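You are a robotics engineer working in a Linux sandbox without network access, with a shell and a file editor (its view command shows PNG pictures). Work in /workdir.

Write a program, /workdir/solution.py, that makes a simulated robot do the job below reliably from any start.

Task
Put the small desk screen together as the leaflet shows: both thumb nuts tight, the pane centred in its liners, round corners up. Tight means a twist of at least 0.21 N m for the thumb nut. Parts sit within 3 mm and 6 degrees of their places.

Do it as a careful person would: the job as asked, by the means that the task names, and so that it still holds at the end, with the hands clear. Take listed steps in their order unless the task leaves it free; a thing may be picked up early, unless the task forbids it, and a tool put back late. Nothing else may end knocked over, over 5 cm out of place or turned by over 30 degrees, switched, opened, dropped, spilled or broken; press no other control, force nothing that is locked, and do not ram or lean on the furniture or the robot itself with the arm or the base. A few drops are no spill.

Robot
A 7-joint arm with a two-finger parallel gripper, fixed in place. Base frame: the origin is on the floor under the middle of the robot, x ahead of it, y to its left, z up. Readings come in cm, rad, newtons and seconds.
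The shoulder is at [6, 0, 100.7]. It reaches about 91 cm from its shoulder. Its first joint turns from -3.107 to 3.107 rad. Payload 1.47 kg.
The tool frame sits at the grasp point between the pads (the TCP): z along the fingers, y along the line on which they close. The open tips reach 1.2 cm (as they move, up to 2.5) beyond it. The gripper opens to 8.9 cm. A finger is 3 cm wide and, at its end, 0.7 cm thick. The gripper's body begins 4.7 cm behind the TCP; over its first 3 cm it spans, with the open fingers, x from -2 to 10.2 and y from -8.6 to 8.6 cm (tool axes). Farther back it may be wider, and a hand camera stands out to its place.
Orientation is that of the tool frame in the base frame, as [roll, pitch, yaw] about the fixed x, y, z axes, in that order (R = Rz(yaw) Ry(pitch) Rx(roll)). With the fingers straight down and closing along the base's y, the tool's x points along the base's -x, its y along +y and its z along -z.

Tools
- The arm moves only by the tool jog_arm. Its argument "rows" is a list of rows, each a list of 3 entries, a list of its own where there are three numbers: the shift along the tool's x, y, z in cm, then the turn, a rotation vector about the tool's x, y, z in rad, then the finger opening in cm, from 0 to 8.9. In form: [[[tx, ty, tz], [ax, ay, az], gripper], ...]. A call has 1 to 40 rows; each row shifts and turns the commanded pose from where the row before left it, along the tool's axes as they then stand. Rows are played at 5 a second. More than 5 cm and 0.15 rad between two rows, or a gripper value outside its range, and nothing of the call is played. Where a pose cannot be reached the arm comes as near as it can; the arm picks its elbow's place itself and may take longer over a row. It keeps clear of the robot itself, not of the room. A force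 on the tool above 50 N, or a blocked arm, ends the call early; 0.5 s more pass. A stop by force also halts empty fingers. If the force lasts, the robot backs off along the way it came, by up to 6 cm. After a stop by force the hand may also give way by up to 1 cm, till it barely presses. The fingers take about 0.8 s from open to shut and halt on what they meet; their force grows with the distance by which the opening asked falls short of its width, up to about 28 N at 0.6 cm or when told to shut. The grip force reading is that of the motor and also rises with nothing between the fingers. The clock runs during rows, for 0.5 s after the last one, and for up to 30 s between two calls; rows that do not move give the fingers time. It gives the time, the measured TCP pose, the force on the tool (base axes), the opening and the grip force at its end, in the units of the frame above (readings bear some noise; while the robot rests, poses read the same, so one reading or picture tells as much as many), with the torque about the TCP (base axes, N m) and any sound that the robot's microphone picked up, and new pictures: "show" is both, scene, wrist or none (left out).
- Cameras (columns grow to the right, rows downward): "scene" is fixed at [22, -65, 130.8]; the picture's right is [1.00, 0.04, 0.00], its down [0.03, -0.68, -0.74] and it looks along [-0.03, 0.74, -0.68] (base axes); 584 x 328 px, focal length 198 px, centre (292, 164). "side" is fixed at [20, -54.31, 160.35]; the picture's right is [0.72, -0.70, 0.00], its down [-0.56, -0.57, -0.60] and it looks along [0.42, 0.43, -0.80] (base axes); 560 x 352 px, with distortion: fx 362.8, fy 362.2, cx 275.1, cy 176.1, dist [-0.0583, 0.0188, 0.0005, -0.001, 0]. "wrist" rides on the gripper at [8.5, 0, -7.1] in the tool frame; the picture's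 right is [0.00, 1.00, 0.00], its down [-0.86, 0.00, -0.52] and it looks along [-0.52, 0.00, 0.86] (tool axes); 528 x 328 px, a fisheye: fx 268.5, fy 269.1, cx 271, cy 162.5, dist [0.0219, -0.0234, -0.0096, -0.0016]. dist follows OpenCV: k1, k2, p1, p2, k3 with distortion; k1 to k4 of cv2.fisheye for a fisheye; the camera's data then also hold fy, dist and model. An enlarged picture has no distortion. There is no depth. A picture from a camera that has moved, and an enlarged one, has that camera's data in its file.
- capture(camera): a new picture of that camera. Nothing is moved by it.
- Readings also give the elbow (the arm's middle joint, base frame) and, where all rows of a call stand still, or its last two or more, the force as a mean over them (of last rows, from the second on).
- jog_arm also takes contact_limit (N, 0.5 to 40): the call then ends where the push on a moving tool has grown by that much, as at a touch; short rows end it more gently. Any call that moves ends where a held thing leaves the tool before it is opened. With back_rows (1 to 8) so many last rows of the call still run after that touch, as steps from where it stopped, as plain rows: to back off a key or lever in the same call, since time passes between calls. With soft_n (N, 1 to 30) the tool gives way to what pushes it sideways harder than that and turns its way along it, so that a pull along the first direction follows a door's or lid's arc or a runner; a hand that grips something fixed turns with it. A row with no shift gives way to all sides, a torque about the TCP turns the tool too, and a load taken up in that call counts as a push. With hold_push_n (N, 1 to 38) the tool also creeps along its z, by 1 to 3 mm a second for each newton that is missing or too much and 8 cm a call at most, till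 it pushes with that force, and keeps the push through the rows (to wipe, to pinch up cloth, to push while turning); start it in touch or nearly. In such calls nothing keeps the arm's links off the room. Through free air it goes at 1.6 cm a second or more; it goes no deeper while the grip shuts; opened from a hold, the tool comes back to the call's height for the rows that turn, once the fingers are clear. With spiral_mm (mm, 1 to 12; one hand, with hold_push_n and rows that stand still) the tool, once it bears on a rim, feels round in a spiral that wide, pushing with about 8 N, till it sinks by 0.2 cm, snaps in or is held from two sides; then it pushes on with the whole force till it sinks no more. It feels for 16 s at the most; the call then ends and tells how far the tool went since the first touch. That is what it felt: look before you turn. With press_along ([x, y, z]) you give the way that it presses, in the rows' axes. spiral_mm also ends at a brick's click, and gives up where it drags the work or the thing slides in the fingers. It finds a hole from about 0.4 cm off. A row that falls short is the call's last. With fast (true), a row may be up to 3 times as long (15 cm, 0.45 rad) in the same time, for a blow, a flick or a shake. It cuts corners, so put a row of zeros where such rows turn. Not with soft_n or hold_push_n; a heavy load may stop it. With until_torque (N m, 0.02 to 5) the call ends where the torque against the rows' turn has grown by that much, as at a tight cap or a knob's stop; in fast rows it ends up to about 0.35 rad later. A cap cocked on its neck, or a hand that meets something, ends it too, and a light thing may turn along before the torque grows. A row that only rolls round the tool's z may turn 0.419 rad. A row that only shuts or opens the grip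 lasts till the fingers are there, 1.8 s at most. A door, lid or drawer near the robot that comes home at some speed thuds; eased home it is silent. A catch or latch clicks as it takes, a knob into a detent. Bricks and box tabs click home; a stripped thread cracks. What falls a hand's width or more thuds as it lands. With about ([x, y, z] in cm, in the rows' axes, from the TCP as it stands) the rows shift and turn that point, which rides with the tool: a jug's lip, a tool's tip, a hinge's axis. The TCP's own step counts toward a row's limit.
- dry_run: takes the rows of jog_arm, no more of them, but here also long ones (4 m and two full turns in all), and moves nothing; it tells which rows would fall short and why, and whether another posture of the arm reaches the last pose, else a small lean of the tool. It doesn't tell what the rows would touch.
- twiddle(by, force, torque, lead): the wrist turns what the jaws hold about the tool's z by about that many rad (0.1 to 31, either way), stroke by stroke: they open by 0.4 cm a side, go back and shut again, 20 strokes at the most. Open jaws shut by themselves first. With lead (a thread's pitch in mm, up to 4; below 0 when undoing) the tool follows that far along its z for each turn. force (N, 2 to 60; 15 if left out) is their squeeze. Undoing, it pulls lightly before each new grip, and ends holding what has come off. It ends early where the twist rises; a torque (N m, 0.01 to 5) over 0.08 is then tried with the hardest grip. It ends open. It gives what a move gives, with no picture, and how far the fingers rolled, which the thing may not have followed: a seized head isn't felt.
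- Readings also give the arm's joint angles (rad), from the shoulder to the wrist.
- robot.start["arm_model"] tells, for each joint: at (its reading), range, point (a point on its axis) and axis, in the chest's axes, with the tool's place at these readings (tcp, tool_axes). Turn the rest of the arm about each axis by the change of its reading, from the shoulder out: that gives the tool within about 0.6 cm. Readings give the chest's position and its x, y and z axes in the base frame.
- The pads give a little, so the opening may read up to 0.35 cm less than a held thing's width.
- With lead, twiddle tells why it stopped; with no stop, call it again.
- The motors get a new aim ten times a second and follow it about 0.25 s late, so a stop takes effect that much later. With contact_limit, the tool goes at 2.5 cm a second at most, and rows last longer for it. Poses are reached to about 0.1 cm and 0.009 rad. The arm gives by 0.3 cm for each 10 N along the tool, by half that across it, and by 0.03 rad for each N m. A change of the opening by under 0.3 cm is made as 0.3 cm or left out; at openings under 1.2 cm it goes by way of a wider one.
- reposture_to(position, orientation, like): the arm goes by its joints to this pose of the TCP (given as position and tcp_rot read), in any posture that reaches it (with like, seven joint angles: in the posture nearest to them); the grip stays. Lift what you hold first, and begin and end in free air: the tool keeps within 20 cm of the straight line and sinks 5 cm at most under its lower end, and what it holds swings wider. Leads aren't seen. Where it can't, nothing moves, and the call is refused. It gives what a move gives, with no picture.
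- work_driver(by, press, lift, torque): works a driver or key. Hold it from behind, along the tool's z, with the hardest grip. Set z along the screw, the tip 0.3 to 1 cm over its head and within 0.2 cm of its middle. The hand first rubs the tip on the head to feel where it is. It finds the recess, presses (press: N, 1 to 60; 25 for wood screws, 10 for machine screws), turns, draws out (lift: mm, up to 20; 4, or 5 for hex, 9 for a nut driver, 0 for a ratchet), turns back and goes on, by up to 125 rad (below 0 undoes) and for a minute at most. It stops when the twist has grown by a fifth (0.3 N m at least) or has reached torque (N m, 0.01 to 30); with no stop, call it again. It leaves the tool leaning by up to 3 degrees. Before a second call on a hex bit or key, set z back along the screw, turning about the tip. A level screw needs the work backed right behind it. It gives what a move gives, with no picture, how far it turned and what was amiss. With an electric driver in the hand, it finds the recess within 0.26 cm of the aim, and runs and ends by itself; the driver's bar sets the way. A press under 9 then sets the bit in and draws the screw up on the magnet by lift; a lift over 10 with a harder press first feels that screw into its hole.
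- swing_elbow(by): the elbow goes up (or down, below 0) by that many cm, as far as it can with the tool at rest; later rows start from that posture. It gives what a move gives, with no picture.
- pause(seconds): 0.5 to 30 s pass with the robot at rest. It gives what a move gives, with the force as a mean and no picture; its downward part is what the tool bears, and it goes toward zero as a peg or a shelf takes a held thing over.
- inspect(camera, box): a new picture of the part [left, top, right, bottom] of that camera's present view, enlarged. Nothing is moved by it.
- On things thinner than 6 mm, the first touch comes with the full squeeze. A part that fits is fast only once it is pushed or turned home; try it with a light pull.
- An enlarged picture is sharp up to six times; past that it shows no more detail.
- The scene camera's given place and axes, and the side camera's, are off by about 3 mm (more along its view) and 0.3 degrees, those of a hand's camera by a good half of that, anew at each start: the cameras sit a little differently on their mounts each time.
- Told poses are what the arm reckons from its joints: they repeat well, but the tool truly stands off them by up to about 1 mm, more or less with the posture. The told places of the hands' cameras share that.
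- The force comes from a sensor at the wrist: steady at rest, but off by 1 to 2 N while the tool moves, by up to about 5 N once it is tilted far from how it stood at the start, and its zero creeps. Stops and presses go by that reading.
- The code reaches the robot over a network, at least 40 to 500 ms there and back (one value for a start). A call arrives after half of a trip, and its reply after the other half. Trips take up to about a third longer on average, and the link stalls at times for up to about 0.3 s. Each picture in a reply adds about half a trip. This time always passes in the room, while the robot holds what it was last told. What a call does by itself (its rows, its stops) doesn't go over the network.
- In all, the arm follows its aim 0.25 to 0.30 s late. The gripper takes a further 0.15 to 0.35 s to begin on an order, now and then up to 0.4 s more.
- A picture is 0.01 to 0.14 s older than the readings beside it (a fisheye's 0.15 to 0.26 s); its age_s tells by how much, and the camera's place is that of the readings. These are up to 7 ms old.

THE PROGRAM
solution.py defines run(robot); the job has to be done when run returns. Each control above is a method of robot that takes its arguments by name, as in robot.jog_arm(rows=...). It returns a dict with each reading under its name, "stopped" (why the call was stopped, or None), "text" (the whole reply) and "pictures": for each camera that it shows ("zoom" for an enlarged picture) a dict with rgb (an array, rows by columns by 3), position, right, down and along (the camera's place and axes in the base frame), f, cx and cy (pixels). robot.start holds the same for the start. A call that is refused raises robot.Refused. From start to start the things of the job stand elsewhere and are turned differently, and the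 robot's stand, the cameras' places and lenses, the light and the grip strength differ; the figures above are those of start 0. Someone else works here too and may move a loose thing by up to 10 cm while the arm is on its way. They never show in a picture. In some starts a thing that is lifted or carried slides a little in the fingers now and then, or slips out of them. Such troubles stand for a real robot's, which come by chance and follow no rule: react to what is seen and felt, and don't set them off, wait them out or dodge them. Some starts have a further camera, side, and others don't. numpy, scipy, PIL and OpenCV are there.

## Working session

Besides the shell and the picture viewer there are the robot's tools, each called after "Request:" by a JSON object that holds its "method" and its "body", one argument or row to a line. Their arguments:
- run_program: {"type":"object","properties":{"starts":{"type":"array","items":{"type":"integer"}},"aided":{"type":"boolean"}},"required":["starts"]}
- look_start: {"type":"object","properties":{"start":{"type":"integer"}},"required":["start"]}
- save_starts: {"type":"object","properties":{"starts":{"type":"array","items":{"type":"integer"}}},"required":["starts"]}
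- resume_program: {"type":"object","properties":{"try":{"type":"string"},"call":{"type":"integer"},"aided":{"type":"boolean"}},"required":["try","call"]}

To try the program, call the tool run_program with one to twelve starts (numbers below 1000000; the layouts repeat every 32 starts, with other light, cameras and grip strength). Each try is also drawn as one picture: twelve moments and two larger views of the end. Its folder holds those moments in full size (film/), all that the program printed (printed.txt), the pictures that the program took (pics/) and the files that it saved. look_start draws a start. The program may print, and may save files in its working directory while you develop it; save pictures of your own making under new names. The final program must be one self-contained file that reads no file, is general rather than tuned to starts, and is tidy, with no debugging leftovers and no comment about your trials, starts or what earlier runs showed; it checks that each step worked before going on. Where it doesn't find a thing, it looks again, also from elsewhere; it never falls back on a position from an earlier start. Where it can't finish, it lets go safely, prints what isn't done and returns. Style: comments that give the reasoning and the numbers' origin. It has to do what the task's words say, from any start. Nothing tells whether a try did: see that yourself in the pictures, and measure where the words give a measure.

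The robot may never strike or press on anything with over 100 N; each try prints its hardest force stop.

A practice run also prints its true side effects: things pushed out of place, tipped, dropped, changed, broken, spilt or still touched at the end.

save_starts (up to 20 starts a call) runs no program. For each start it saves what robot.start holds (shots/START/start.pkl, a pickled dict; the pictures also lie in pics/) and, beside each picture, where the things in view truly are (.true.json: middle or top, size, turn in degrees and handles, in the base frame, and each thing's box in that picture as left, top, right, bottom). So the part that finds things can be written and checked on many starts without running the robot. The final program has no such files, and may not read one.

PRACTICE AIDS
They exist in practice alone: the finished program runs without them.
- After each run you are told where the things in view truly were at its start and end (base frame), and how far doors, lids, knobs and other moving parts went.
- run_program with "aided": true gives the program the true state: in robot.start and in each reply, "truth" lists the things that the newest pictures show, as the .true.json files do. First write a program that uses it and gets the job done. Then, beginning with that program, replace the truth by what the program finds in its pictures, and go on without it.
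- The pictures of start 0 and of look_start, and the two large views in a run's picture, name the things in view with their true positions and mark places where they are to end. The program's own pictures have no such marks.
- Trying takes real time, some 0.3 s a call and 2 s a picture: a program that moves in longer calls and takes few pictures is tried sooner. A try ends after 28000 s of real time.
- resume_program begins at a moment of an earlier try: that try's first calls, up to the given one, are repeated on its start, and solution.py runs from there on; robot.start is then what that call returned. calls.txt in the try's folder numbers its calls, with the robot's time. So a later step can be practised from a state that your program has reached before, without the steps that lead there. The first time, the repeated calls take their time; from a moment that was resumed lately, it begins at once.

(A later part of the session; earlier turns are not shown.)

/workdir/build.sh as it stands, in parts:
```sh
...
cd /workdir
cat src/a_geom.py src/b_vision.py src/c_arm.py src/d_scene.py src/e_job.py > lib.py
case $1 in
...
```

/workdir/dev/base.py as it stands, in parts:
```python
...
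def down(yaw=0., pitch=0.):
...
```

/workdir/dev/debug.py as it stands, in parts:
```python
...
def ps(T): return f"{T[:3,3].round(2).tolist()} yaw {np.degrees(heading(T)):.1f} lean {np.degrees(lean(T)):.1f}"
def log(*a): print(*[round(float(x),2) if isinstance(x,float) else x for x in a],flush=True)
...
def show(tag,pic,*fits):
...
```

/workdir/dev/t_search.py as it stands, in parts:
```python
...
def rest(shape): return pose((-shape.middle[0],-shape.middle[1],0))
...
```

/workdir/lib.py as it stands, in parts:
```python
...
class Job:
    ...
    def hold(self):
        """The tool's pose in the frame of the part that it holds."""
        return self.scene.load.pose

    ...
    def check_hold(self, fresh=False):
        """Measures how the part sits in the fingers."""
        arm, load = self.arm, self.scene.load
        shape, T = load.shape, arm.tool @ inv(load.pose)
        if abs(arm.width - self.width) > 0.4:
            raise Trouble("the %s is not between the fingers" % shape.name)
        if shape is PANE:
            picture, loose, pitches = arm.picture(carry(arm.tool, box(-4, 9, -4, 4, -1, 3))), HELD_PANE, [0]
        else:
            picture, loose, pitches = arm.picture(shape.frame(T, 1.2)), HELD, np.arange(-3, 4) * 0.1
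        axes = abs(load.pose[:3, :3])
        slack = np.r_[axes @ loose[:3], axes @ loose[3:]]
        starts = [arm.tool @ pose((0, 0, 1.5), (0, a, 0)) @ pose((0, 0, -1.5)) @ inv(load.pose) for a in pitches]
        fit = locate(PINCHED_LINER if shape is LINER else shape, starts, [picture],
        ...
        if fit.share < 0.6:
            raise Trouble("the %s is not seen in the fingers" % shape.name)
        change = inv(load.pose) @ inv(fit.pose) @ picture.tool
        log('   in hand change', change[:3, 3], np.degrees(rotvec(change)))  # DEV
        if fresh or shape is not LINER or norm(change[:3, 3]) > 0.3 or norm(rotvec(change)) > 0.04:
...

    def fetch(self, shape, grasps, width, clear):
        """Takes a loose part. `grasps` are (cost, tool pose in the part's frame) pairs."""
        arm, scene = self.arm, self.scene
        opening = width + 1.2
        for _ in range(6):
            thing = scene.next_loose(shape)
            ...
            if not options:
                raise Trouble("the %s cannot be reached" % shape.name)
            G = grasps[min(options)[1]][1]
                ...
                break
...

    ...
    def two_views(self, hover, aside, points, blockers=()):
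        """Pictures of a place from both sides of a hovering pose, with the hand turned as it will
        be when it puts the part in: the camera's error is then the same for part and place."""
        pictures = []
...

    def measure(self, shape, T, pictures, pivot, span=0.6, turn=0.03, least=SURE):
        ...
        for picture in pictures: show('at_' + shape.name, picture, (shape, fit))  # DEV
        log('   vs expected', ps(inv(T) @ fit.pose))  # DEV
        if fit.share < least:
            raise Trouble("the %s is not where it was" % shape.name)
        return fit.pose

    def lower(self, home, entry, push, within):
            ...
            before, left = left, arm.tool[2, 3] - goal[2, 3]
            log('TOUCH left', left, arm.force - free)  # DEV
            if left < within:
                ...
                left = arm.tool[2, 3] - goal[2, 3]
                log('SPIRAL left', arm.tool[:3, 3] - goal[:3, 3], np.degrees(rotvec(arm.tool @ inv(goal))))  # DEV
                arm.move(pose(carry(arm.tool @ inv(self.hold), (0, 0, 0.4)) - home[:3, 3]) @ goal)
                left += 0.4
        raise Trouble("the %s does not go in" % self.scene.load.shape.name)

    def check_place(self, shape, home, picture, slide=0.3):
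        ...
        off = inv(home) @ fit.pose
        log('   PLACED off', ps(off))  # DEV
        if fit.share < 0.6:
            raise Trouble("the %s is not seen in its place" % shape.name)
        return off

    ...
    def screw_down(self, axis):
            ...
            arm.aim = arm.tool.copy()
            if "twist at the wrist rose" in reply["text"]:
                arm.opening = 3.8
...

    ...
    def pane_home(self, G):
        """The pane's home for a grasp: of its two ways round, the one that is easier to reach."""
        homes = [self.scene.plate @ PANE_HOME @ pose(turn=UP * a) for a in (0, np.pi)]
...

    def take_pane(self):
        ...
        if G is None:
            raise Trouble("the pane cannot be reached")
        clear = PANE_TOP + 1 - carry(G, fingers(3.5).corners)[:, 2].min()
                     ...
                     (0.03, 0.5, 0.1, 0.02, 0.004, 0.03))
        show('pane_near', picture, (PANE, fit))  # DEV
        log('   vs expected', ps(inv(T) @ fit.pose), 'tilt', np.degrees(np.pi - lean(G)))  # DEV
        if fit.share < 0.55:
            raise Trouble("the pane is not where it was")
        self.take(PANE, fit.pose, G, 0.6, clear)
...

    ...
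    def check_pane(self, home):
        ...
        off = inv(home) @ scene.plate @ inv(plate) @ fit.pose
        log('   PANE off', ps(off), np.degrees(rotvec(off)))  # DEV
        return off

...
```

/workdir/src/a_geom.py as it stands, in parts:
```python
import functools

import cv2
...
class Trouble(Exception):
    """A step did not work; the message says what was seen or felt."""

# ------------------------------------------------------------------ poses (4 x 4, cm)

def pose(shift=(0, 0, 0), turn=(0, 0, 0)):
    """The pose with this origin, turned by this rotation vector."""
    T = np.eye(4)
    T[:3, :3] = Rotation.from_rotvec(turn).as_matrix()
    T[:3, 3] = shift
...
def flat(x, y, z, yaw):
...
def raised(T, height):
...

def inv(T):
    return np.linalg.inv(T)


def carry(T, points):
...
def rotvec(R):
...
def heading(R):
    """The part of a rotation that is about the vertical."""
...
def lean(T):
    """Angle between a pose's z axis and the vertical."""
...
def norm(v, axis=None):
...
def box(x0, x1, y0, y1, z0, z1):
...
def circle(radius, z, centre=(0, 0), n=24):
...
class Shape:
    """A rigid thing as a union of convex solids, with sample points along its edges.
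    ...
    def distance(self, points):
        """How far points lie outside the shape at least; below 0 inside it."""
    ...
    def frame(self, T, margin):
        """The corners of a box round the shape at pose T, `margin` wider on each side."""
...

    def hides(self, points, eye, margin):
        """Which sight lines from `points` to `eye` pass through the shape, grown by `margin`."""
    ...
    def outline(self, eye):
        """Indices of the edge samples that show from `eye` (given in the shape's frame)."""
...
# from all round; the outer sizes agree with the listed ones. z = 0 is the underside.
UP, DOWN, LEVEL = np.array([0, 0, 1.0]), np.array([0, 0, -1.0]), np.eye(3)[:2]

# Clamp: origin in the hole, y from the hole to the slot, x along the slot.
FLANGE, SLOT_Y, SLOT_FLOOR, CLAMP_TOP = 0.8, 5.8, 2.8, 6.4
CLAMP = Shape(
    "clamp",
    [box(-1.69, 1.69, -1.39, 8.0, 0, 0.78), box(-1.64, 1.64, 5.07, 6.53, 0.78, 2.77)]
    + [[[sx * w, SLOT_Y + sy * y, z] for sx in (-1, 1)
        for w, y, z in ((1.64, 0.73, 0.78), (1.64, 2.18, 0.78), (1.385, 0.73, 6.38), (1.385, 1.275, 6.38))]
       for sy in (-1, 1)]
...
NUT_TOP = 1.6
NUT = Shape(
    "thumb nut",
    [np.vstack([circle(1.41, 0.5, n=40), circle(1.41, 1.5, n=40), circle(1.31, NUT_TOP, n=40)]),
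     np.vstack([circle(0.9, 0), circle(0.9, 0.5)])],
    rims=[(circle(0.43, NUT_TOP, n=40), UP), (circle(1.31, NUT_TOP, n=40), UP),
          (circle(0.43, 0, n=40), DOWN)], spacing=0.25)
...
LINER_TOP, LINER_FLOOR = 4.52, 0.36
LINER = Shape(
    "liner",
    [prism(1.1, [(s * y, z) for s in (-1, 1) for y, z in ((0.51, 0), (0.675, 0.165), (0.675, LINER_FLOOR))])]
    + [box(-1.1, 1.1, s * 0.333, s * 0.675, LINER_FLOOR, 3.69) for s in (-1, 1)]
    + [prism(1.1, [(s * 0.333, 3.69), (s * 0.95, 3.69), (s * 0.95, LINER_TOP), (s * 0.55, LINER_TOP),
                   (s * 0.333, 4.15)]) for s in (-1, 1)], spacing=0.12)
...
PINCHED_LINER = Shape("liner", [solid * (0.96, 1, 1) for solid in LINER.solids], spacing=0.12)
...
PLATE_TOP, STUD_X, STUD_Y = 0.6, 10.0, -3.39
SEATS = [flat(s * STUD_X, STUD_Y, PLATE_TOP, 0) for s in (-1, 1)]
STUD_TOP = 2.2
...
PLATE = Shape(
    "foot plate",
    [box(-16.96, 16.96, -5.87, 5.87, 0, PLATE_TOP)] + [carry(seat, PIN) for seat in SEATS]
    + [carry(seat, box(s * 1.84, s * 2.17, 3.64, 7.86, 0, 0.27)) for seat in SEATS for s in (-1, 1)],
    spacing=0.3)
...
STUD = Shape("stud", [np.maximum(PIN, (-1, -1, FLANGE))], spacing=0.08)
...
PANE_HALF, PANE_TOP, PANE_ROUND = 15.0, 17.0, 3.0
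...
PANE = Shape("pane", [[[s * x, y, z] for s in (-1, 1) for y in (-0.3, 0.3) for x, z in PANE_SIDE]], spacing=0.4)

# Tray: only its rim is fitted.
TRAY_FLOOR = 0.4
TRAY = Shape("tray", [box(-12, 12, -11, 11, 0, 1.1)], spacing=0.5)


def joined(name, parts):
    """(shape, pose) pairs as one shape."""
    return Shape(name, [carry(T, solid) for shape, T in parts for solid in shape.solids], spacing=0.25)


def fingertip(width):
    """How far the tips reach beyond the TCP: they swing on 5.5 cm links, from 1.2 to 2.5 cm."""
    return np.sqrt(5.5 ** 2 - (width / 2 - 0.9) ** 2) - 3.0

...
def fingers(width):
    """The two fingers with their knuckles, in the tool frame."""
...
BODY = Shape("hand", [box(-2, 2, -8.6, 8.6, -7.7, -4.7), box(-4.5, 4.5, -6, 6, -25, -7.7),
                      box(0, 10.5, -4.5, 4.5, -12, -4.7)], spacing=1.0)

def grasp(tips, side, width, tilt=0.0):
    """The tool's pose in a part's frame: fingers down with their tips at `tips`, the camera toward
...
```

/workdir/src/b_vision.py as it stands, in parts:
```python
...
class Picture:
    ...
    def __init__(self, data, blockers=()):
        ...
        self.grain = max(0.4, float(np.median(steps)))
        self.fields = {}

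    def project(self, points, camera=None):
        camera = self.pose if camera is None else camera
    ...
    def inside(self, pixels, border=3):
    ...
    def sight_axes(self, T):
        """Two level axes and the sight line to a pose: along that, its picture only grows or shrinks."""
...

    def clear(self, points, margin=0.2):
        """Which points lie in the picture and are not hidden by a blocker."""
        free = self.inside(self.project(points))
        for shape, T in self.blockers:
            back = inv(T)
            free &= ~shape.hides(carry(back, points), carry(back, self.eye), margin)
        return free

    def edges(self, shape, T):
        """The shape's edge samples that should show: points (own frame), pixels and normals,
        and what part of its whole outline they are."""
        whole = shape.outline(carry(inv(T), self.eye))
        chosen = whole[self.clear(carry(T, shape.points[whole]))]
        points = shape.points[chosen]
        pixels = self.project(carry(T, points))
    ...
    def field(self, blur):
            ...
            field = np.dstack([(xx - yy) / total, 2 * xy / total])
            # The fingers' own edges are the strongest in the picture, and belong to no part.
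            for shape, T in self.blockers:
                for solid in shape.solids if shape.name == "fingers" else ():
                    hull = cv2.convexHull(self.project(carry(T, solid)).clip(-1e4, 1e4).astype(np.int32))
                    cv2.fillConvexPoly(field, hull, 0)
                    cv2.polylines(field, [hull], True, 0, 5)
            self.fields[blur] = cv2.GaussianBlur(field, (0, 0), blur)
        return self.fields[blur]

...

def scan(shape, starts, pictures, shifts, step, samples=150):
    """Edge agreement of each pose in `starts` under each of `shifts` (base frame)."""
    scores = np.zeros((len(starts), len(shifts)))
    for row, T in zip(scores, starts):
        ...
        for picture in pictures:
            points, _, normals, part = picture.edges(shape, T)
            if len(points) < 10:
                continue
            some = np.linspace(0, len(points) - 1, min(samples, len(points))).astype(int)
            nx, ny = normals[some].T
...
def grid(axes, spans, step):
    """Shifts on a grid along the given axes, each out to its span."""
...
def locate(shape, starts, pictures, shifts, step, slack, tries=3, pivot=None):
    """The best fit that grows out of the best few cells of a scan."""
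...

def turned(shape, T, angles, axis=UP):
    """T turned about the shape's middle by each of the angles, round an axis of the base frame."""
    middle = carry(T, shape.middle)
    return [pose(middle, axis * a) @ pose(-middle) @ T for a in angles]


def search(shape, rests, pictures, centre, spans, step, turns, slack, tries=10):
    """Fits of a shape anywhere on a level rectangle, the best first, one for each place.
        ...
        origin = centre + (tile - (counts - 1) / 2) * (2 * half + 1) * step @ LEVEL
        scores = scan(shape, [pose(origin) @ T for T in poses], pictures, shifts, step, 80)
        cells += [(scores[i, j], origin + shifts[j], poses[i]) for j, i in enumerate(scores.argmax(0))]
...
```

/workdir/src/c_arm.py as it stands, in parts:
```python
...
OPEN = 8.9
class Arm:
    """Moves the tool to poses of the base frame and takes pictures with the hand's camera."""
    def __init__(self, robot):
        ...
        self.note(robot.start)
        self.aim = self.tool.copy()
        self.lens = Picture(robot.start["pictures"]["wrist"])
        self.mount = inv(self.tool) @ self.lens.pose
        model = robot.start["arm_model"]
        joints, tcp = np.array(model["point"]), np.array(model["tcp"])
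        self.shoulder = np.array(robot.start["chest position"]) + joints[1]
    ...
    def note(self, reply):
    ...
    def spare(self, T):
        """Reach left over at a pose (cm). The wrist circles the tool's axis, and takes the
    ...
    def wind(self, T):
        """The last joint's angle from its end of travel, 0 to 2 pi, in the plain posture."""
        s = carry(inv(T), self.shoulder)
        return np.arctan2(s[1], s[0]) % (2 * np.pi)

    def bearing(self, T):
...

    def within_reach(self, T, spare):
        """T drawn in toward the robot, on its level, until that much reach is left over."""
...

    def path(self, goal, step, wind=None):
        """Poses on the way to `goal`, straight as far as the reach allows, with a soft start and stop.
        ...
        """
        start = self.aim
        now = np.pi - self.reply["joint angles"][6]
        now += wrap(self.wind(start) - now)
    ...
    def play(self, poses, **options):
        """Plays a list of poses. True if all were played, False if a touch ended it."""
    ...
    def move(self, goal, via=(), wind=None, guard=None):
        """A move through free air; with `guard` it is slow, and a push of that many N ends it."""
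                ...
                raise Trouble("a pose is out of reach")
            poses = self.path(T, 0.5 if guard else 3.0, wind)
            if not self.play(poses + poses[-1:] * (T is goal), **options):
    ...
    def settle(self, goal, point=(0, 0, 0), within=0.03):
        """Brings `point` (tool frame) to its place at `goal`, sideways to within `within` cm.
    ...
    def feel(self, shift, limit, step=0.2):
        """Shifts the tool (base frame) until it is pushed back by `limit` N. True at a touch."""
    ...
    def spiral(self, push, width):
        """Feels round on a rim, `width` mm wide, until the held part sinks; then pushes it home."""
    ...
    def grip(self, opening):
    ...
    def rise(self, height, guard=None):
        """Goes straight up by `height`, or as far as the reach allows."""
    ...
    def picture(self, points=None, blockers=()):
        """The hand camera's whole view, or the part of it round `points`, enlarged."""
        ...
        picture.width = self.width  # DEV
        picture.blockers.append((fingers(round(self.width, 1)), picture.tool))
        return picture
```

```bash
cd /workdir && cp -r src src_v1 && python3 - <<'E'
import re
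def sub(f,a,b,n=1):
    s=open(f).read(); assert a in s,(f,a); open(f,'w').write(s.replace(a,b,n))
A,B,C='src/a_geom.py','src/b_vision.py','src/c_arm.py'
sub(A,'''import functools
''','''"""Puts the desk screen together in the leaflet's order: clamps, thumb nuts, liners, pane.

Things are found with the hand's camera alone, by fitting the edges of their shapes to its pictures.
That camera sits up to 4 mm off its told place, more than the fits allow. So a held part and the place
where it goes are both measured with the hand turned the same way, and the error cancels. Each part is
lowered by feel, let go and looked at, and put right if need be. Lengths are in cm.
"""
import functools
''')
sub(A,'''UP, DOWN, LEVEL = np.array([0, 0, 1.0]), np.array([0, 0, -1.0]), np.eye(3)[:2]

''','''
''')
sub(A,'''# ------------------------------------------------------------------ poses (4 x 4, cm)
''','''# ------------------------------------------------------------------ poses (4 x 4, cm)

UP, DOWN, LEVEL = np.array([0, 0, 1.0]), np.array([0, 0, -1.0]), np.eye(3)[:2]
QUARTER, FULL = np.pi / 2, 2 * np.pi

''')
sub(A,'''def inv(T):''','''def swung(T, point, turn):
    """T turned about a point by a rotation vector, both of the base frame."""
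    return pose(point, turn) @ pose(-np.asarray(point)) @ T


def inv(T):''')
sub(A,'''    def hides(self''','''    def lying(self, turn):
        """The pose in which the shape, turned so, lies on the plane z = 0, its middle over the origin."""
        T = pose(turn=turn)
        return pose(-np.r_[carry(T, self.middle)[:2], carry(T, self.corners)[:, 2].min()]) @ T

    def hides(self''')
sub(A,'''# Tray: only its rim is fitted.
TRAY_FLOOR = 0.4
TRAY = Shape("tray", [box(-12, 12, -11, 11, 0, 1.1)], spacing=0.5)
''','''# Tray: only its rim is fitted.
TRAY_FLOOR = 0.4
TRAY = Shape("tray", [box(-12, 12, -11, 11, 0, 1.1)], spacing=0.5)

# The ways in which the small parts can lie, upright first: on the broad faces of their hulls. With
# each goes the turn about the vertical after which it looks the same again.
RESTS = {shape: [(shape.lying(turn), period) for turn, period in ways] for shape, ways in {
    CLAMP: [((0, 0, 0), FULL), ((0, 1.62, 0), FULL), ((0, -1.62, 0), FULL), ((-1.73, 0, 0), FULL),
            ((2.38, 0, 0), FULL)],
    NUT: [((0, 0, 0), 0), ((QUARTER, 0, 0), FULL), ((np.pi, 0, 0), 0)],
    LINER: [((0, 0, 0), np.pi), ((1.49, 0, 0), FULL), ((0, QUARTER, 0), FULL), ((np.pi, 0, 0), np.pi)],
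}.items()}
''')
sub(A,'''def grasp(tips''','''def lowest(shape, T):
    return carry(T, shape.corners)[:, 2].min()


def grasp(tips''')

# vision
sub(B,'''        self.fields = {}

''','''        self.mask = np.ones(self.rgb.shape[:2], np.uint8)
        self.fields = {}

    def cover(self, shape, T):
        """Blanks out a thing in the foreground, whose strong edges belong to no part."""
        self.blockers.append((shape, T))
        for solid in shape.solids:
            hull = cv2.convexHull(self.project(carry(T, solid)).clip(-1e4, 1e4).astype(np.int32))
            cv2.fillConvexPoly(self.mask, hull, 0)
            cv2.polylines(self.mask, [hull], True, 0, 5)

''')
sub(B,'''            # The fingers' own edges are the strongest in the picture, and belong to no part.
            for shape, T in self.blockers:
                for solid in shape.solids if shape.name == "fingers" else ():
                    hull = cv2.convexHull(self.project(carry(T, solid)).clip(-1e4, 1e4).astype(np.int32))
                    cv2.fillConvexPoly(field, hull, 0)
                    cv2.polylines(field, [hull], True, 0, 5)
            self.fields[blur] = cv2.GaussianBlur(field, (0, 0), blur)
''','''            self.fields[blur] = cv2.GaussianBlur(field * self.mask[..., None], (0, 0), blur)
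''')
sub(B,'''    def clear(self, points, margin=0.2):
        """Which points lie in the picture and are not hidden by a blocker."""
        free = self.inside(self.project(points))
        for shape, T in self.blockers:
            back = inv(T)
            free &= ~shape.hides(carry(back, points), carry(back, self.eye), margin)
        return free

    def edges(self, shape, T):
        """The shape's edge samples that should show: points (own frame), pixels and normals,
        and what part of its whole outline they are."""
        whole = shape.outline(carry(inv(T), self.eye))
        chosen = whole[self.clear(carry(T, shape.points[whole]))]
''','''    def clear(self, points):
        """Which points lie in the picture and are not hidden by a blocker, grown by 0.2 cm."""
        free = self.inside(self.project(points))
        for shape, T in self.blockers:
            back = inv(T)
            free &= ~shape.hides(carry(back, points), carry(back, self.eye), 0.2)
        return free

    def edges(self, shape, T, cull=True):
        """The shape's edge samples that should show: points (own frame), pixels and normals,
        and what part of its whole outline they are. Without `cull` only the shape itself hides any."""
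        whole = shape.outline(carry(inv(T), self.eye))
        chosen = whole[self.clear(carry(T, shape.points[whole]))] if cull else whole
''')
sub(B,'''def scan(shape, starts, pictures, shifts, step, samples=150):
    """Edge agreement of each pose in `starts` under each of `shifts` (base frame)."""
''','''def scan(shape, starts, pictures, shifts, step, wide=False):
    """Edge agreement of each pose in `starts` under each of `shifts` (base frame).

    In a `wide` scan the shifts are so long that what is hidden at the start says nothing of the rest.
    """
''')
sub(B,'''picture.edges(shape, T)
            if len(points) < 10:
                continue
            some = np.linspace(0, len(points) - 1, min(samples, len(points))).astype(int)''','''picture.edges(shape, T, not wide)
            if len(points) < 10:
                continue
            some = np.linspace(0, len(points) - 1, min(80 if wide else 150, len(points))).astype(int)''')
sub(B,'pictures, shifts, step, 80)','pictures, shifts, step, wide=True)')
sub(B,'''def turned(shape, T, angles, axis=UP):
    """T turned about the shape's middle by each of the angles, round an axis of the base frame."""
    middle = carry(T, shape.middle)
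    return [pose(middle, axis * a) @ pose(-middle) @ T for a in angles]
''','''def turned(shape, T, angles):
    """T turned about the vertical through the shape's middle by each of the angles."""
    return [swung(T, carry(T, shape.middle), UP * a) for a in angles]
''')

# arm
sub(C,'''        picture.blockers.append((fingers(round(self.width, 1)), picture.tool))''','''        picture.cover(fingers(round(self.width, 1)), picture.tool)''')
sub(C,'''        """The last joint's angle from its end of travel, 0 to 2 pi, in the plain posture."""
        s = carry(inv(T), self.shoulder)
        return np.arctan2(s[1], s[0]) % (2 * np.pi)
''','''        """The last joint's angle from its end of travel, 0 to 2 pi. It is the side of the tool on
        which the elbow lies, and that stands about 25 cm above the shoulder."""
        elbow = carry(inv(T), self.shoulder + 25 * UP)
        return np.arctan2(elbow[1], elbow[0]) % FULL
''')
sub(C,'''    def path(self, goal, step, wind=None):''','''    def path(self, start, goal, step, wind=None):''')
sub(C,'''        start = self.aim
        now''','''        now''')
sub(C,'self.path(T, 0.5 if guard','self.path(self.aim, T, 0.5 if guard')
sub(C,'''                self.aim = self.tool.copy()
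                return False
''','''                self.aim = self.tool.copy()
                if "left the tool" in reply["stopped"]:
                    raise Trouble("the part slipped out of the fingers")
                return False
''')
E
grep -n "def settle" -A16 src/c_arm.py
```

```text
118:    def settle(self, goal, point=(0, 0, 0), within=0.03):
119-        """Brings `point` (tool frame) to its place at `goal`, sideways to within `within` cm.
120-
121-        The arm ignores steps under 0.1 cm, so each correction is made as a hop from above.
122-        """
123-        wanted = carry(goal, point)
124-        self.move(raised(goal, 0.25), guard=8)
125-        self.play([pose(wanted - carry(raised(self.tool, -0.25), point)) @ raised(self.aim, -0.25)] * 2)
126-        for _ in range(3):
127-            miss = wanted - carry(self.tool, point)
128-            if norm(miss[:2]) < within:
129-                break
130-            aim = pose(0.7 * miss) @ self.aim
131-            self.play([raised(aim, 0.25), aim, aim])
132-
133-    def feel(self, shift, limit, step=0.2):
134-        """Shifts the tool (base frame) until it is pushed back by `limit` N. True at a touch."""
```

```bash
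cd /workdir && python3 - <<'E'
def sub(f,a,b,n=1):
    s=open(f).read(); assert a in s,(f,a); open(f,'w').write(s.replace(a,b,n))
C='src/c_arm.py'
s=open(C).read()
i,j=s.index('    def settle('),s.index('    def feel(')
s=s[:i]+'''    def settle(self, goal, point):
        """Comes closer to `goal` than a plain move: `point` (tool frame) to within 0.3 mm sideways.

        The arm ignores steps under 0.1 cm, so each correction is made as a hop from above.
        """
        wanted = carry(goal, point)
        self.move(raised(goal, 0.25), guard=8)
        self.play([pose(wanted - carry(raised(self.tool, -0.25), point)) @ raised(self.aim, -0.25)] * 2)
        for _ in range(3):
            miss, turn = wanted - carry(self.tool, point), rotvec(goal @ inv(self.tool))
            log('   settle', miss, np.degrees(turn))  # DEV
            if norm(miss[:2]) < 0.03 and abs(turn[2]) < 0.004:
                break
            aim = swung(pose(0.7 * miss) @ self.aim, wanted, 0.7 * turn)
            self.play([raised(aim, 0.25), aim, aim])

'''+s[j:]
open(C,'w').write(s)
sub(C,'''    def within_reach(self''','''    def reaches(self, T, lift):
        """Whether a pose, and the place `lift` above it, are in reach with room for corrections."""
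        return min(self.spare(T), self.spare(raised(T, lift))) > 0.7

    def leaning(self, T, point, lift):
        """T leaned toward the robot about `point`, as little as its reach needs and 0.1 rad at most."""
        axis = pose(turn=UP * self.bearing(T))[:3, 1]
        poses = [swung(T, point, -axis * tilt) for tilt in np.arange(0, 0.101, 0.005)]
        return next((T for T in poses if self.reaches(T, lift)), poses[-1])

    def within_reach(self''')
sub(C,'''    def feel(self, shift, limit, step=0.2):
        """Shifts the tool (base frame) until it is pushed back by `limit` N. True at a touch."""
        count = int(np.ceil(norm(shift) / step))
        poses = [pose(np.asarray(shift) * k / count) @ self.aim for k in range(1, count + 1)]
        return not self.play(poses, contact_limit=limit)
''','''    def feel(self, depth, limit):
        """Goes down by `depth`, or until it is pushed back by `limit` N; short rows stop gently."""
        count = int(np.ceil(depth / 0.15))
        self.play([raised(self.aim, -depth * k / count) for k in range(1, count + 1)], contact_limit=limit)
''')
E
cat > src/d_scene.py <<'E'


# ------------------------------------------------------------------ finding things

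DESK = 75.0
# How far a fit may stray from its start (cm, rad): a thing on a level top, and one that may lie askew.
RESTING = (2, 2, 0.25, 0.004, 0.004, 0.3)
FALLEN = (1, 1, 0.5, 0.08, 0.08, 0.3)
# Shares of an outline that lie on edges: a right fit has 0.8 to 1, a chance one seldom over 0.65.
LIKELY, SURE, VERY_SURE = 0.55, 0.68, 0.78


class Thing:
    def __init__(self, shape, T):
        self.shape, self.pose = shape, T
        self.middle = carry(T, shape.middle)


def search_step(shape):
    """The scan's step for a small part: about as wide as the gaps between its edges."""
    return 0.6 if shape is CLAMP else 0.3


class Scene:
    """What is known of the desk, and the ways to look at it and to move over it."""

    def __init__(self, arm):
        self.arm = arm
        self.plate = self.tray = self.pane = None
        self.backdrop = np.inf
        self.loose = []
        self.mounted = []  # (shape, pose on the plate)
        self.load = None  # its pose is that of the tool in the held part's frame
        self.last_place = None  # of the part that was last missed or let go

    def assembly(self):
        return joined(PLATE.name, [(PLATE, np.eye(4))] + self.mounted)

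    def known(self):
        things = self.loose + [self.pane] * (self.pane is not None)
        if self.plate is not None:
            things += [Thing(shape, self.plate @ T) for shape, T in [(PLATE, np.eye(4))] + self.mounted]
        return things

    # ---- moving about

    def hand(self, tool, opening):
        """The shapes that move with the tool, each with its pose."""
        shapes = [(fingers(round(opening, 1)), tool), (BODY, tool)]
        return shapes + [(self.load.shape, tool @ inv(self.load.pose))] if self.load else shapes

    def room(self, tool, opening, but=None):
        """Distance from the hand at this pose, with its load, to the nearest known thing."""
        points = [carry(thing.pose, thing.shape.points[::3]) for thing in self.known()
                  if thing is not but and norm(thing.middle - tool[:3, 3]) < thing.shape.radius + 25]
        if not points:
            return np.inf
        return min(shape.distance(carry(inv(T), np.vstack(points))).min() for shape, T in self.hand(tool, opening))

    def in_front(self, tool):
        """Whether the hand stays clear of the leaflet and the other things behind the work."""
        return carry(tool, BODY.corners)[:, 0].max() < self.backdrop

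    def travel(self, goal, wind=None):
        """Goes to `goal` up, across and down.

        A load is carried as low as the things on the way allow, where a fall harms least: 2.5 cm clears
        the tray's rim and the plate, 9.5 cm the clamps with their liners, and 20 cm the pane.
        """
        arm = self.arm
        for height in (2.5, 5.5, 9.5, 20) if self.load else (9.5, 20):
            ends = []
            for T in (arm.aim, goal):
                low = min(lowest(*part) for part in self.hand(T, arm.width))
                ends.append(arm.within_reach(raised(T, max(0, DESK + height - low)), 0.4))
            if min(self.room(T, arm.width) for T in arm.path(*ends, 2.0, wind)) > 0.8:
                break
        if self.load: log('   carry at', height)  # DEV
        if norm(ends[0][:3, 3] - arm.aim[:3, 3]) > 0.3:
            arm.move(ends[0])
        arm.move(ends[1], wind=wind)
        if norm(ends[1][:3, 3] - goal[:3, 3]) > 0.1:
            arm.move(goal, guard=8)

    def view(self, target, distance, side=None, slant=0.0):
        """Aims the camera at `target` from the bearing `side`, `slant` off the vertical.

        It looks from nearer to the robot where that is out of reach, and from higher where there is no room.
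        """
        arm = self.arm
        arm.opening = OPEN
        outward = arm.bearing(pose(target))
        way = pose(turn=UP * (outward if side is None else side))
        eye = target + carry(way, (distance * np.sin(slant), 0, distance * np.cos(slant)))
        for _ in range(60):
            along = (target - eye) / norm(target - eye)
            right = np.cross(along, way[:3, 0])
            right /= norm(right)
            camera = pose(eye)
            camera[:3, :3] = np.c_[right, np.cross(along, right), along]
            tool = camera @ inv(arm.mount)
            if arm.spare(tool) < 1.0:
                eye = eye - (np.cos(outward), np.sin(outward), 0.3)
            elif self.room(tool, OPEN) < 2.0:
                eye = eye + 2 * UP
            else:
                break
        self.travel(tool)

    def picture(self, points=None, blockers=()):
        """A picture, with what the hand holds among the things that hide others."""
        return self.arm.picture(points, [*blockers, *self.hand(self.arm.tool, OPEN)[2:]])

    # ---- the big things

    def sweep(self):
        """Wide pictures of the desk within reach, each with the middle of what it shows.

        Some look across from the side, since the upright pane is only a line from above.
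        """
        for bearing, across in ((0, 0), (-0.65, 1), (0.5, 0), (-0.4, 0), (0.6, -1), (-0.9, 1), (0, 1), (0.9, 0)):
            reach = 70 if across else 57
            target = np.r_[self.arm.shoulder[:2] + reach * np.array([np.cos(bearing), np.sin(bearing)]), DESK]
            if across:
                self.view(target + 6 * UP, 42, bearing + across * 2.2, 0.65)
            else:
                self.view(target, 42)
            yield target, self.picture()

    def find_big(self, *shapes):
        """Poses of big things; each is found in a wide picture and confirmed from another place."""
        found = {}
        for target, wide in self.sweep():
            for shape in shapes:
                if shape in found:
                    continue
                turns = np.pi if shape in (TRAY, PANE) else FULL
                # The pane's rack holds it 1.2 cm over the desk, and the plate has 0.2 cm feet.
                rest = pose(UP * {PANE: 1.2, TRAY: 0}.get(shape, 0.2))
                fit = search(shape, [rest], [wide], target, (28, 34), 1.5, turns, RESTING, 6)[0]
                show(shape.name, wide, (shape, fit))  # DEV
                if fit.share > SURE:
                    fit = self.confirm(shape, fit.pose)
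                    if fit.share > VERY_SURE:
                        found[shape] = fit.pose
            if len(found) == len(shapes):
                return [found[shape] for shape in shapes]
        raise Trouble("not found: " + ", ".join(shape.name for shape in shapes if shape not in found))

    def facing(self, T):
        """The bearing of that side of an upright pane which is turned to the robot's front."""
        front = np.r_[self.arm.shoulder[:2] + (30, 0), 0] - T[:3, 3]
        return heading(T) + QUARTER * np.sign(T[:2, 1] @ front[:2])

    def confirm(self, shape, T):
        """The fit of a big thing near the pose T, in a closer picture."""
        if shape is PANE:
            self.view(carry(T, shape.middle), 34, self.facing(T), 0.7)
        else:
            self.view(carry(T, shape.middle), 33)
        picture = self.picture(shape.frame(T, 1.5))
        starts = turned(shape, T, [-0.04, 0, 0.04] + [np.pi] * (shape not in (TRAY, PANE)))
        fit = locate(shape, starts, [picture], grid(picture.sight_axes(T), (1.7, 1.7, 0.9), 0.4), 0.4, RESTING)
        show(shape.name, picture, (shape, fit))  # DEV
        return fit

    def find_again(self, shape, T):
        """The pose of a big thing that stood at T and may have been moved since."""
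        fit = self.confirm(shape, T)
        return fit.pose if fit.share > VERY_SURE else self.find_big(shape)[0]

    def survey(self):
        """Finds the plate, the pane, and the tray with the small parts on it."""
        self.plate, tray, pane = self.find_big(PLATE, TRAY, PANE)
        self.pane = Thing(PANE, pane)
        # The plate's small details tell the desk's height, as the camera sees it, better than the rim does.
        self.tray = flat(*tray[:2, 3], self.plate[2, 3] - 0.2 + TRAY_FLOOR, heading(tray))
        self.last_place = self.tray[:3, 3]
        # The leaflet's stand begins 13 to 15 cm behind the plate's middle.
        self.backdrop = self.plate[0, 3] + 14
        self.view(self.tray[:3, 3], 30)
        picture = self.picture(TRAY.frame(self.tray, 1))
        for shape, ((upright, period), *_) in RESTS.items():
            fits = search(shape, [upright], [picture], self.tray[:3, 3], (14, 14), search_step(shape), period, RESTING)
            show(shape.name, picture, *[(shape, f) for f in fits[:2]])  # DEV
            self.loose += [Thing(shape, fit.pose) for fit in fits[:2] if fit.share > SURE]

    # ---- small parts that were moved or have fallen

    def next_loose(self, shape):
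        """A loose part of this shape. One that is missing is looked for first: it may lie in the way."""
        if sum(thing.shape is shape for thing in self.known()) < 2:
            self.hunt(shape)
        for thing in self.loose:
            if thing.shape is shape:
                return thing
        raise Trouble("no %s was found" % shape.name)

    def hunt(self, shape):
        examined = []
        for place in self.sightings(shape):
            if all(norm((place - other)[:2]) > 2 for other in examined):
                examined.append(place)
                fit = self.examine(shape, place)
                if fit and fit.share > SURE:
                    self.loose.insert(0, Thing(shape, fit.pose))
                    return

    def sightings(self, shape):
        """Places where a part may lie: its last one, then whatever looks like it in views of 28 cm
        squares round there, of the tray and the plate, and farther and farther off."""
        near = self.last_place
        yield near
        rings = [near + circle(radius, 0, n=n) for radius, n in ((18, 5), (36, 9))]
        for x, y, _ in (near, self.tray[:3, 3], self.plate[:3, 3], *rings[0], *rings[1]):
            centre = np.array([x, y, self.tray[2, 3]])
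            # The desk's front edge lies some 20 cm before the plate, so 35 cm before the backdrop.
            if not self.backdrop - 40 < x < self.backdrop:
                continue
            self.view(centre, 30)
            picture = self.picture(centre + box(-14, 14, -14, 14, 0, 1))
            for rests in (RESTS[shape][:1], RESTS[shape][1:]):
                fits = self.unknown(shape, [picture], centre, 14, rests)
                show('hunt', picture, *[(shape, f) for f in fits[:2]])  # DEV
                yield from (carry(fit.pose, shape.middle) for fit in fits[:2] if fit.share > LIKELY)

    def unknown(self, shape, pictures, centre, span, rests):
        """Fits round `centre`, the best first, but for those of parts that are known already."""
        fits = [fit for rest, period in rests
                for fit in search(shape, [rest], pictures, centre, (span, span), search_step(shape), period,
                                  FALLEN, 2 + span // 2)]
        twins = [thing.middle for thing in self.known() if thing.shape is shape]
        return sorted((fit for fit in fits
                       if all(norm((carry(fit.pose, shape.middle) - twin)[:2]) > 1.3 for twin in twins)),
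                      key=lambda fit: -fit.share)

    def examine(self, shape, place):
        """The best fit within 4 cm of a place, in close pictures from the left and the right.

        The two views tell the height, too: the part may lie on the desk, the tray, the plate or a
        clamp's flange, or stand on a stud or in a slot.
        """
        centre = np.r_[place[:2], self.tray[2, 3]]
        near = [(thing.shape, thing.pose) for thing in self.known()
                if thing.shape is not PLATE and norm(thing.middle - centre) < 12]
        pictures = []
        for side in (QUARTER, -QUARTER):
            # At this slant, that of the camera on its mount, the fingers point straight down.
            self.view(centre + UP, 24, self.arm.bearing(pose(centre)) + side, 0.54)
            reach = 4 + shape.radius
            pictures.append(self.picture(centre + box(-reach, reach, -reach, reach, 0, 4), near))
        rests = [(raised(rest, height), period) for rest, period in RESTS[shape] for height in (-0.1, 0.7)]
        if norm((centre - self.plate[:3, 3])[:2]) < PLATE.radius:
            upright, period = RESTS[shape][0]
            rests += [(raised(upright, height), period) for height in (1.4, 2.1, 3.2, 5.0, 6.2)]
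        fits = self.unknown(shape, pictures, centre, 4, rests)
        for picture in pictures: show('examine', picture, *[(shape, f) for f in fits[:1]])  # DEV
        return fits[0] if fits else None
E
cat > src/e_job.py <<'E'


# ------------------------------------------------------------------ the job

# How a part can shift (cm) and turn (rad) in the fingers, in the tool's axes. The flat pads let it
# turn about their closing line alone. Of the pane, the camera sees only the top edge.
HELD = np.array([0.5, 0.25, 0.5, 0.008, 0.15, 0.008])
HELD_PANE = np.array([0.01, 0.25, 0.01, 0.004, 0.001, 0.008])
# What each part measures between the pads, where it is taken.
WIDTH = {CLAMP: 3.3, NUT: 2.8, LINER: 2.2, PANE: 0.6}
# A liner's home in its clamp, and the pane's on the plate.
POCKET = pose((0, SLOT_Y, SLOT_FLOOR))
PANE_HOME = pose((0, STUD_Y + SLOT_Y, PLATE_TOP + SLOT_FLOOR + LINER_FLOOR))
# The studs are M8, of 1.25 mm pitch, and a nut comes to rest on one 0.75 cm above the flange.
THREAD, PITCH = 0.75, 0.125
# N m: well over the 0.21 that is asked for, and far from stripping such a thread.
TIGHT = 0.3
# Where a fallen part is taken to be turned up: (point, bearing of the closing line, width), in its frame.
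HANDLES = {CLAMP: [((0, SLOT_Y, 2.4), 0, 3.3), ((0, SLOT_Y, 3.2), QUARTER, 3.6)],
           NUT: [((0, 0, 1.2), a, 2.8) for a in np.arange(12) * np.pi / 12],
           LINER: [((0, 0, 3.4), 0, 2.2), ((0, 0, 4.0), QUARTER, 1.9)]}


class Hand:
    """Takes parts, puts them down and knows how they sit in the fingers."""

    def __init__(self, arm, scene):
        self.arm, self.scene = arm, scene
        self.width = 0.0
        self.source = None  # the pose at which the held part was taken

    @property
    def hold(self):
        """The tool's pose in the frame of the part that it holds."""
        return self.scene.load.pose

    def check_hold(self, fresh=False):
        """Measures how the part sits in the fingers: it may have slid on the way."""
        arm, load = self.arm, self.scene.load
        shape, T = load.shape, arm.tool @ inv(load.pose)
        if shape is PANE:
            picture, loose, pitches = arm.picture(carry(arm.tool, box(-4, 9, -4, 4, -1, 3))), HELD_PANE, [0]
        else:
            picture, loose, pitches = arm.picture(shape.frame(T, 1.2)), HELD, np.arange(-6, 7) * 0.05
        axes, pads = abs(load.pose[:3, :3]), (0, 0, 1.5)
        slack = np.r_[axes @ loose[:3], axes @ loose[3:]]
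        starts = [swung(T, carry(arm.tool, pads), arm.tool[:3, 1] * a) for a in pitches]
        fit = locate(PINCHED_LINER if shape is LINER else shape, starts, [picture],
                     grid(T[:3, :3].T, 1.8 * slack[:3], 0.15), 0.15, slack, 5, carry(load.pose, pads))
        show('held', picture, (shape, fit))  # DEV
        if fit.share < 0.6:
            raise Trouble("the %s is not seen in the fingers" % shape.name)
        change = inv(load.pose) @ inv(fit.pose) @ picture.tool
        log('   in hand change', change[:3, 3], np.degrees(rotvec(change)))  # DEV
        # The black liner is measured best while it still stands; later only a real slide counts.
        if fresh or shape is not LINER or norm(change[:3, 3]) > 0.3 or norm(rotvec(change)) > 0.04:
            load.pose = load.pose @ change

    def take(self, shape, T, G, width, look=True):
        """Comes down on the part at T, with the tool at G in the part's frame, and shuts the fingers."""
        arm = self.arm
        arm.move(raised(T @ G, arm.aim[2, 3] - (T @ G)[2, 3]))
        arm.move(T @ G, guard=6)
        arm.grip(0)
        self.width, self.source, self.scene.load = width, T, Thing(shape, inv(T) @ arm.tool)
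        try:
            # The pads give by up to 0.35 cm.
            if abs(arm.width - width) > 0.4:
                raise Trouble("the %s is not between the fingers" % shape.name)
            if look:
                self.check_hold(fresh=True)
        except Trouble:
            self.let_go(0)
            raise

    def let_go(self, rise):
        arm, scene = self.arm, self.scene
        scene.last_place = carry(arm.tool @ inv(self.hold), scene.load.shape.middle)
        scene.load = None
        arm.grip(max(self.width, arm.width) + 1.0)
        arm.rise(rise)

    def set_down(self, T):
        """Brings the held part to T, lowers it until it rests, and lets go."""
        arm, scene = self.arm, self.scene
        shape = scene.load.shape
        if shape is PANE:
            # Its lower edge has to clear the blocks of the rack.
            self.swing(arm.within_reach(raised(T @ self.hold, 5), 0.4))
            arm.move(raised(T @ self.hold, 4), guard=8)
            self.push_in(T @ self.hold, 3, 0.8)
        else:
            scene.travel(raised(T @ self.hold, 1.5))
            arm.feel(2.5, 4)
        self.let_go(7)

    def fetch(self, shape, grasps, clear):
        """Takes a loose part. `grasps` are (cost, tool pose in the part's frame) pairs.

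        The hand stops `clear` above it for a last look, as someone may have moved it.
        """
        arm, scene = self.arm, self.scene
        opening = WIDTH[shape] + 1.2
        for _ in range(6):
            thing = scene.next_loose(shape)
            if lean(thing.pose) > 0.25:
                self.turn_up(thing)
                continue

            def cost(option):
                """Less than 0.6 cm of room counts most, the last joint's ends of travel least."""
                tool = thing.pose @ option[1]
                return (option[0] + 2 * max(0, 0.6 - scene.room(tool, opening, thing))
                        + 0.3 * (not scene.in_front(tool)) + 0.05 * abs(np.cos(arm.wind(tool) / 2)))

            options = [option for option in grasps if arm.reaches(thing.pose @ option[1], clear + 1)]
            if not options:
                raise Trouble("the %s cannot be reached" % shape.name)
            G = min(options, key=cost)[1]
            arm.opening = opening
            scene.travel(raised(thing.pose @ G, clear))
            picture = scene.picture(shape.frame(thing.pose, 1.5))
            starts = turned(shape, thing.pose, [0] if shape is NUT else [-0.1, 0, 0.1])
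            fit = locate(shape, starts, [picture], grid(picture.sight_axes(thing.pose), (1, 1, 0.7), 0.2), 0.2,
                         (1, 1, 0.15, 0.004, 0.004, 0.001 if shape is NUT else 0.2))
            show(shape.name, picture, (shape, fit))  # DEV
            scene.loose.remove(thing)
            scene.last_place = thing.middle
            if fit.share > SURE:
                self.take(shape, fit.pose, G, WIDTH[shape])
                arm.rise(1.0, guard=12)
                return
        raise Trouble("the %s is not where it was seen" % shape.name)

    def turn_up(self, thing):
        """Stands a fallen part up on the tray; one that lies on its head is first laid on its side."""
        arm, scene, shape = self.arm, self.scene, thing.shape
        scene.loose.remove(thing)
        scene.last_place = thing.middle
        G, width, goal = self.plan_turn(thing)
        log('   turn up', ps(thing.pose), 'tool', ps(thing.pose @ G), '->', ps(goal @ G))  # DEV
        arm.opening = width + 2.0
        scene.travel(arm.within_reach(raised(thing.pose @ G, 5), 0.4))
        self.take(shape, thing.pose, G, width, look=False)
        arm.rise(shape.radius + 2, guard=12)
        self.set_down(goal)

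    def plan_turn(self, thing):
        """A grasp, its width and a place on the tray that turn a fallen part about the closing line.

        The hand can't lie flat on the desk, so it leans one way to take the part and the other way to
        put it down. Best is the grasp that has the handle deepest between the pads.
        """
        arm, scene, shape = self.arm, self.scene, thing.shape

        def over_floor(T, G, width):
            floor = lowest(shape, T)
            return (lowest(fingers(width), T @ G) > floor + 0.2 and lowest(BODY, T @ G) > floor + 1.2
                    and abs((T @ G)[2, 1]) < 0.25)

        def free(tool, width):
            return arm.reaches(tool, 6) and scene.in_front(tool) and scene.room(tool, width + 2) > 0.2

        def awkward(tool):
            """A hand that leans away from the robot is far out of its plain posture."""
            return max(0, -tool[:2, 2] @ (np.cos(arm.bearing(tool)), np.sin(arm.bearing(tool))))

        spots = [scene.tray @ pose(shift, UP * yaw) for shift in grid(LEVEL, (6, 6), 3)
                 for yaw in np.arange(8) * np.pi / 4]
        for rest, _ in RESTS[shape]:
            if lean(rest) > lean(thing.pose) - 0.5:
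                continue
            options = []
            for (point, bearing, width), side, tilt, aside, depth in itertools.product(
                    HANDLES[shape], (QUARTER, -QUARTER), np.arange(0, FULL, 0.07), (-0.9, 0, 0.9), (0.3, 0.6, 1)):
                G = grasp(point, bearing + side, width, tilt) @ pose((aside, 0, depth))
                if over_floor(thing.pose, G, width) and over_floor(rest, G, width):
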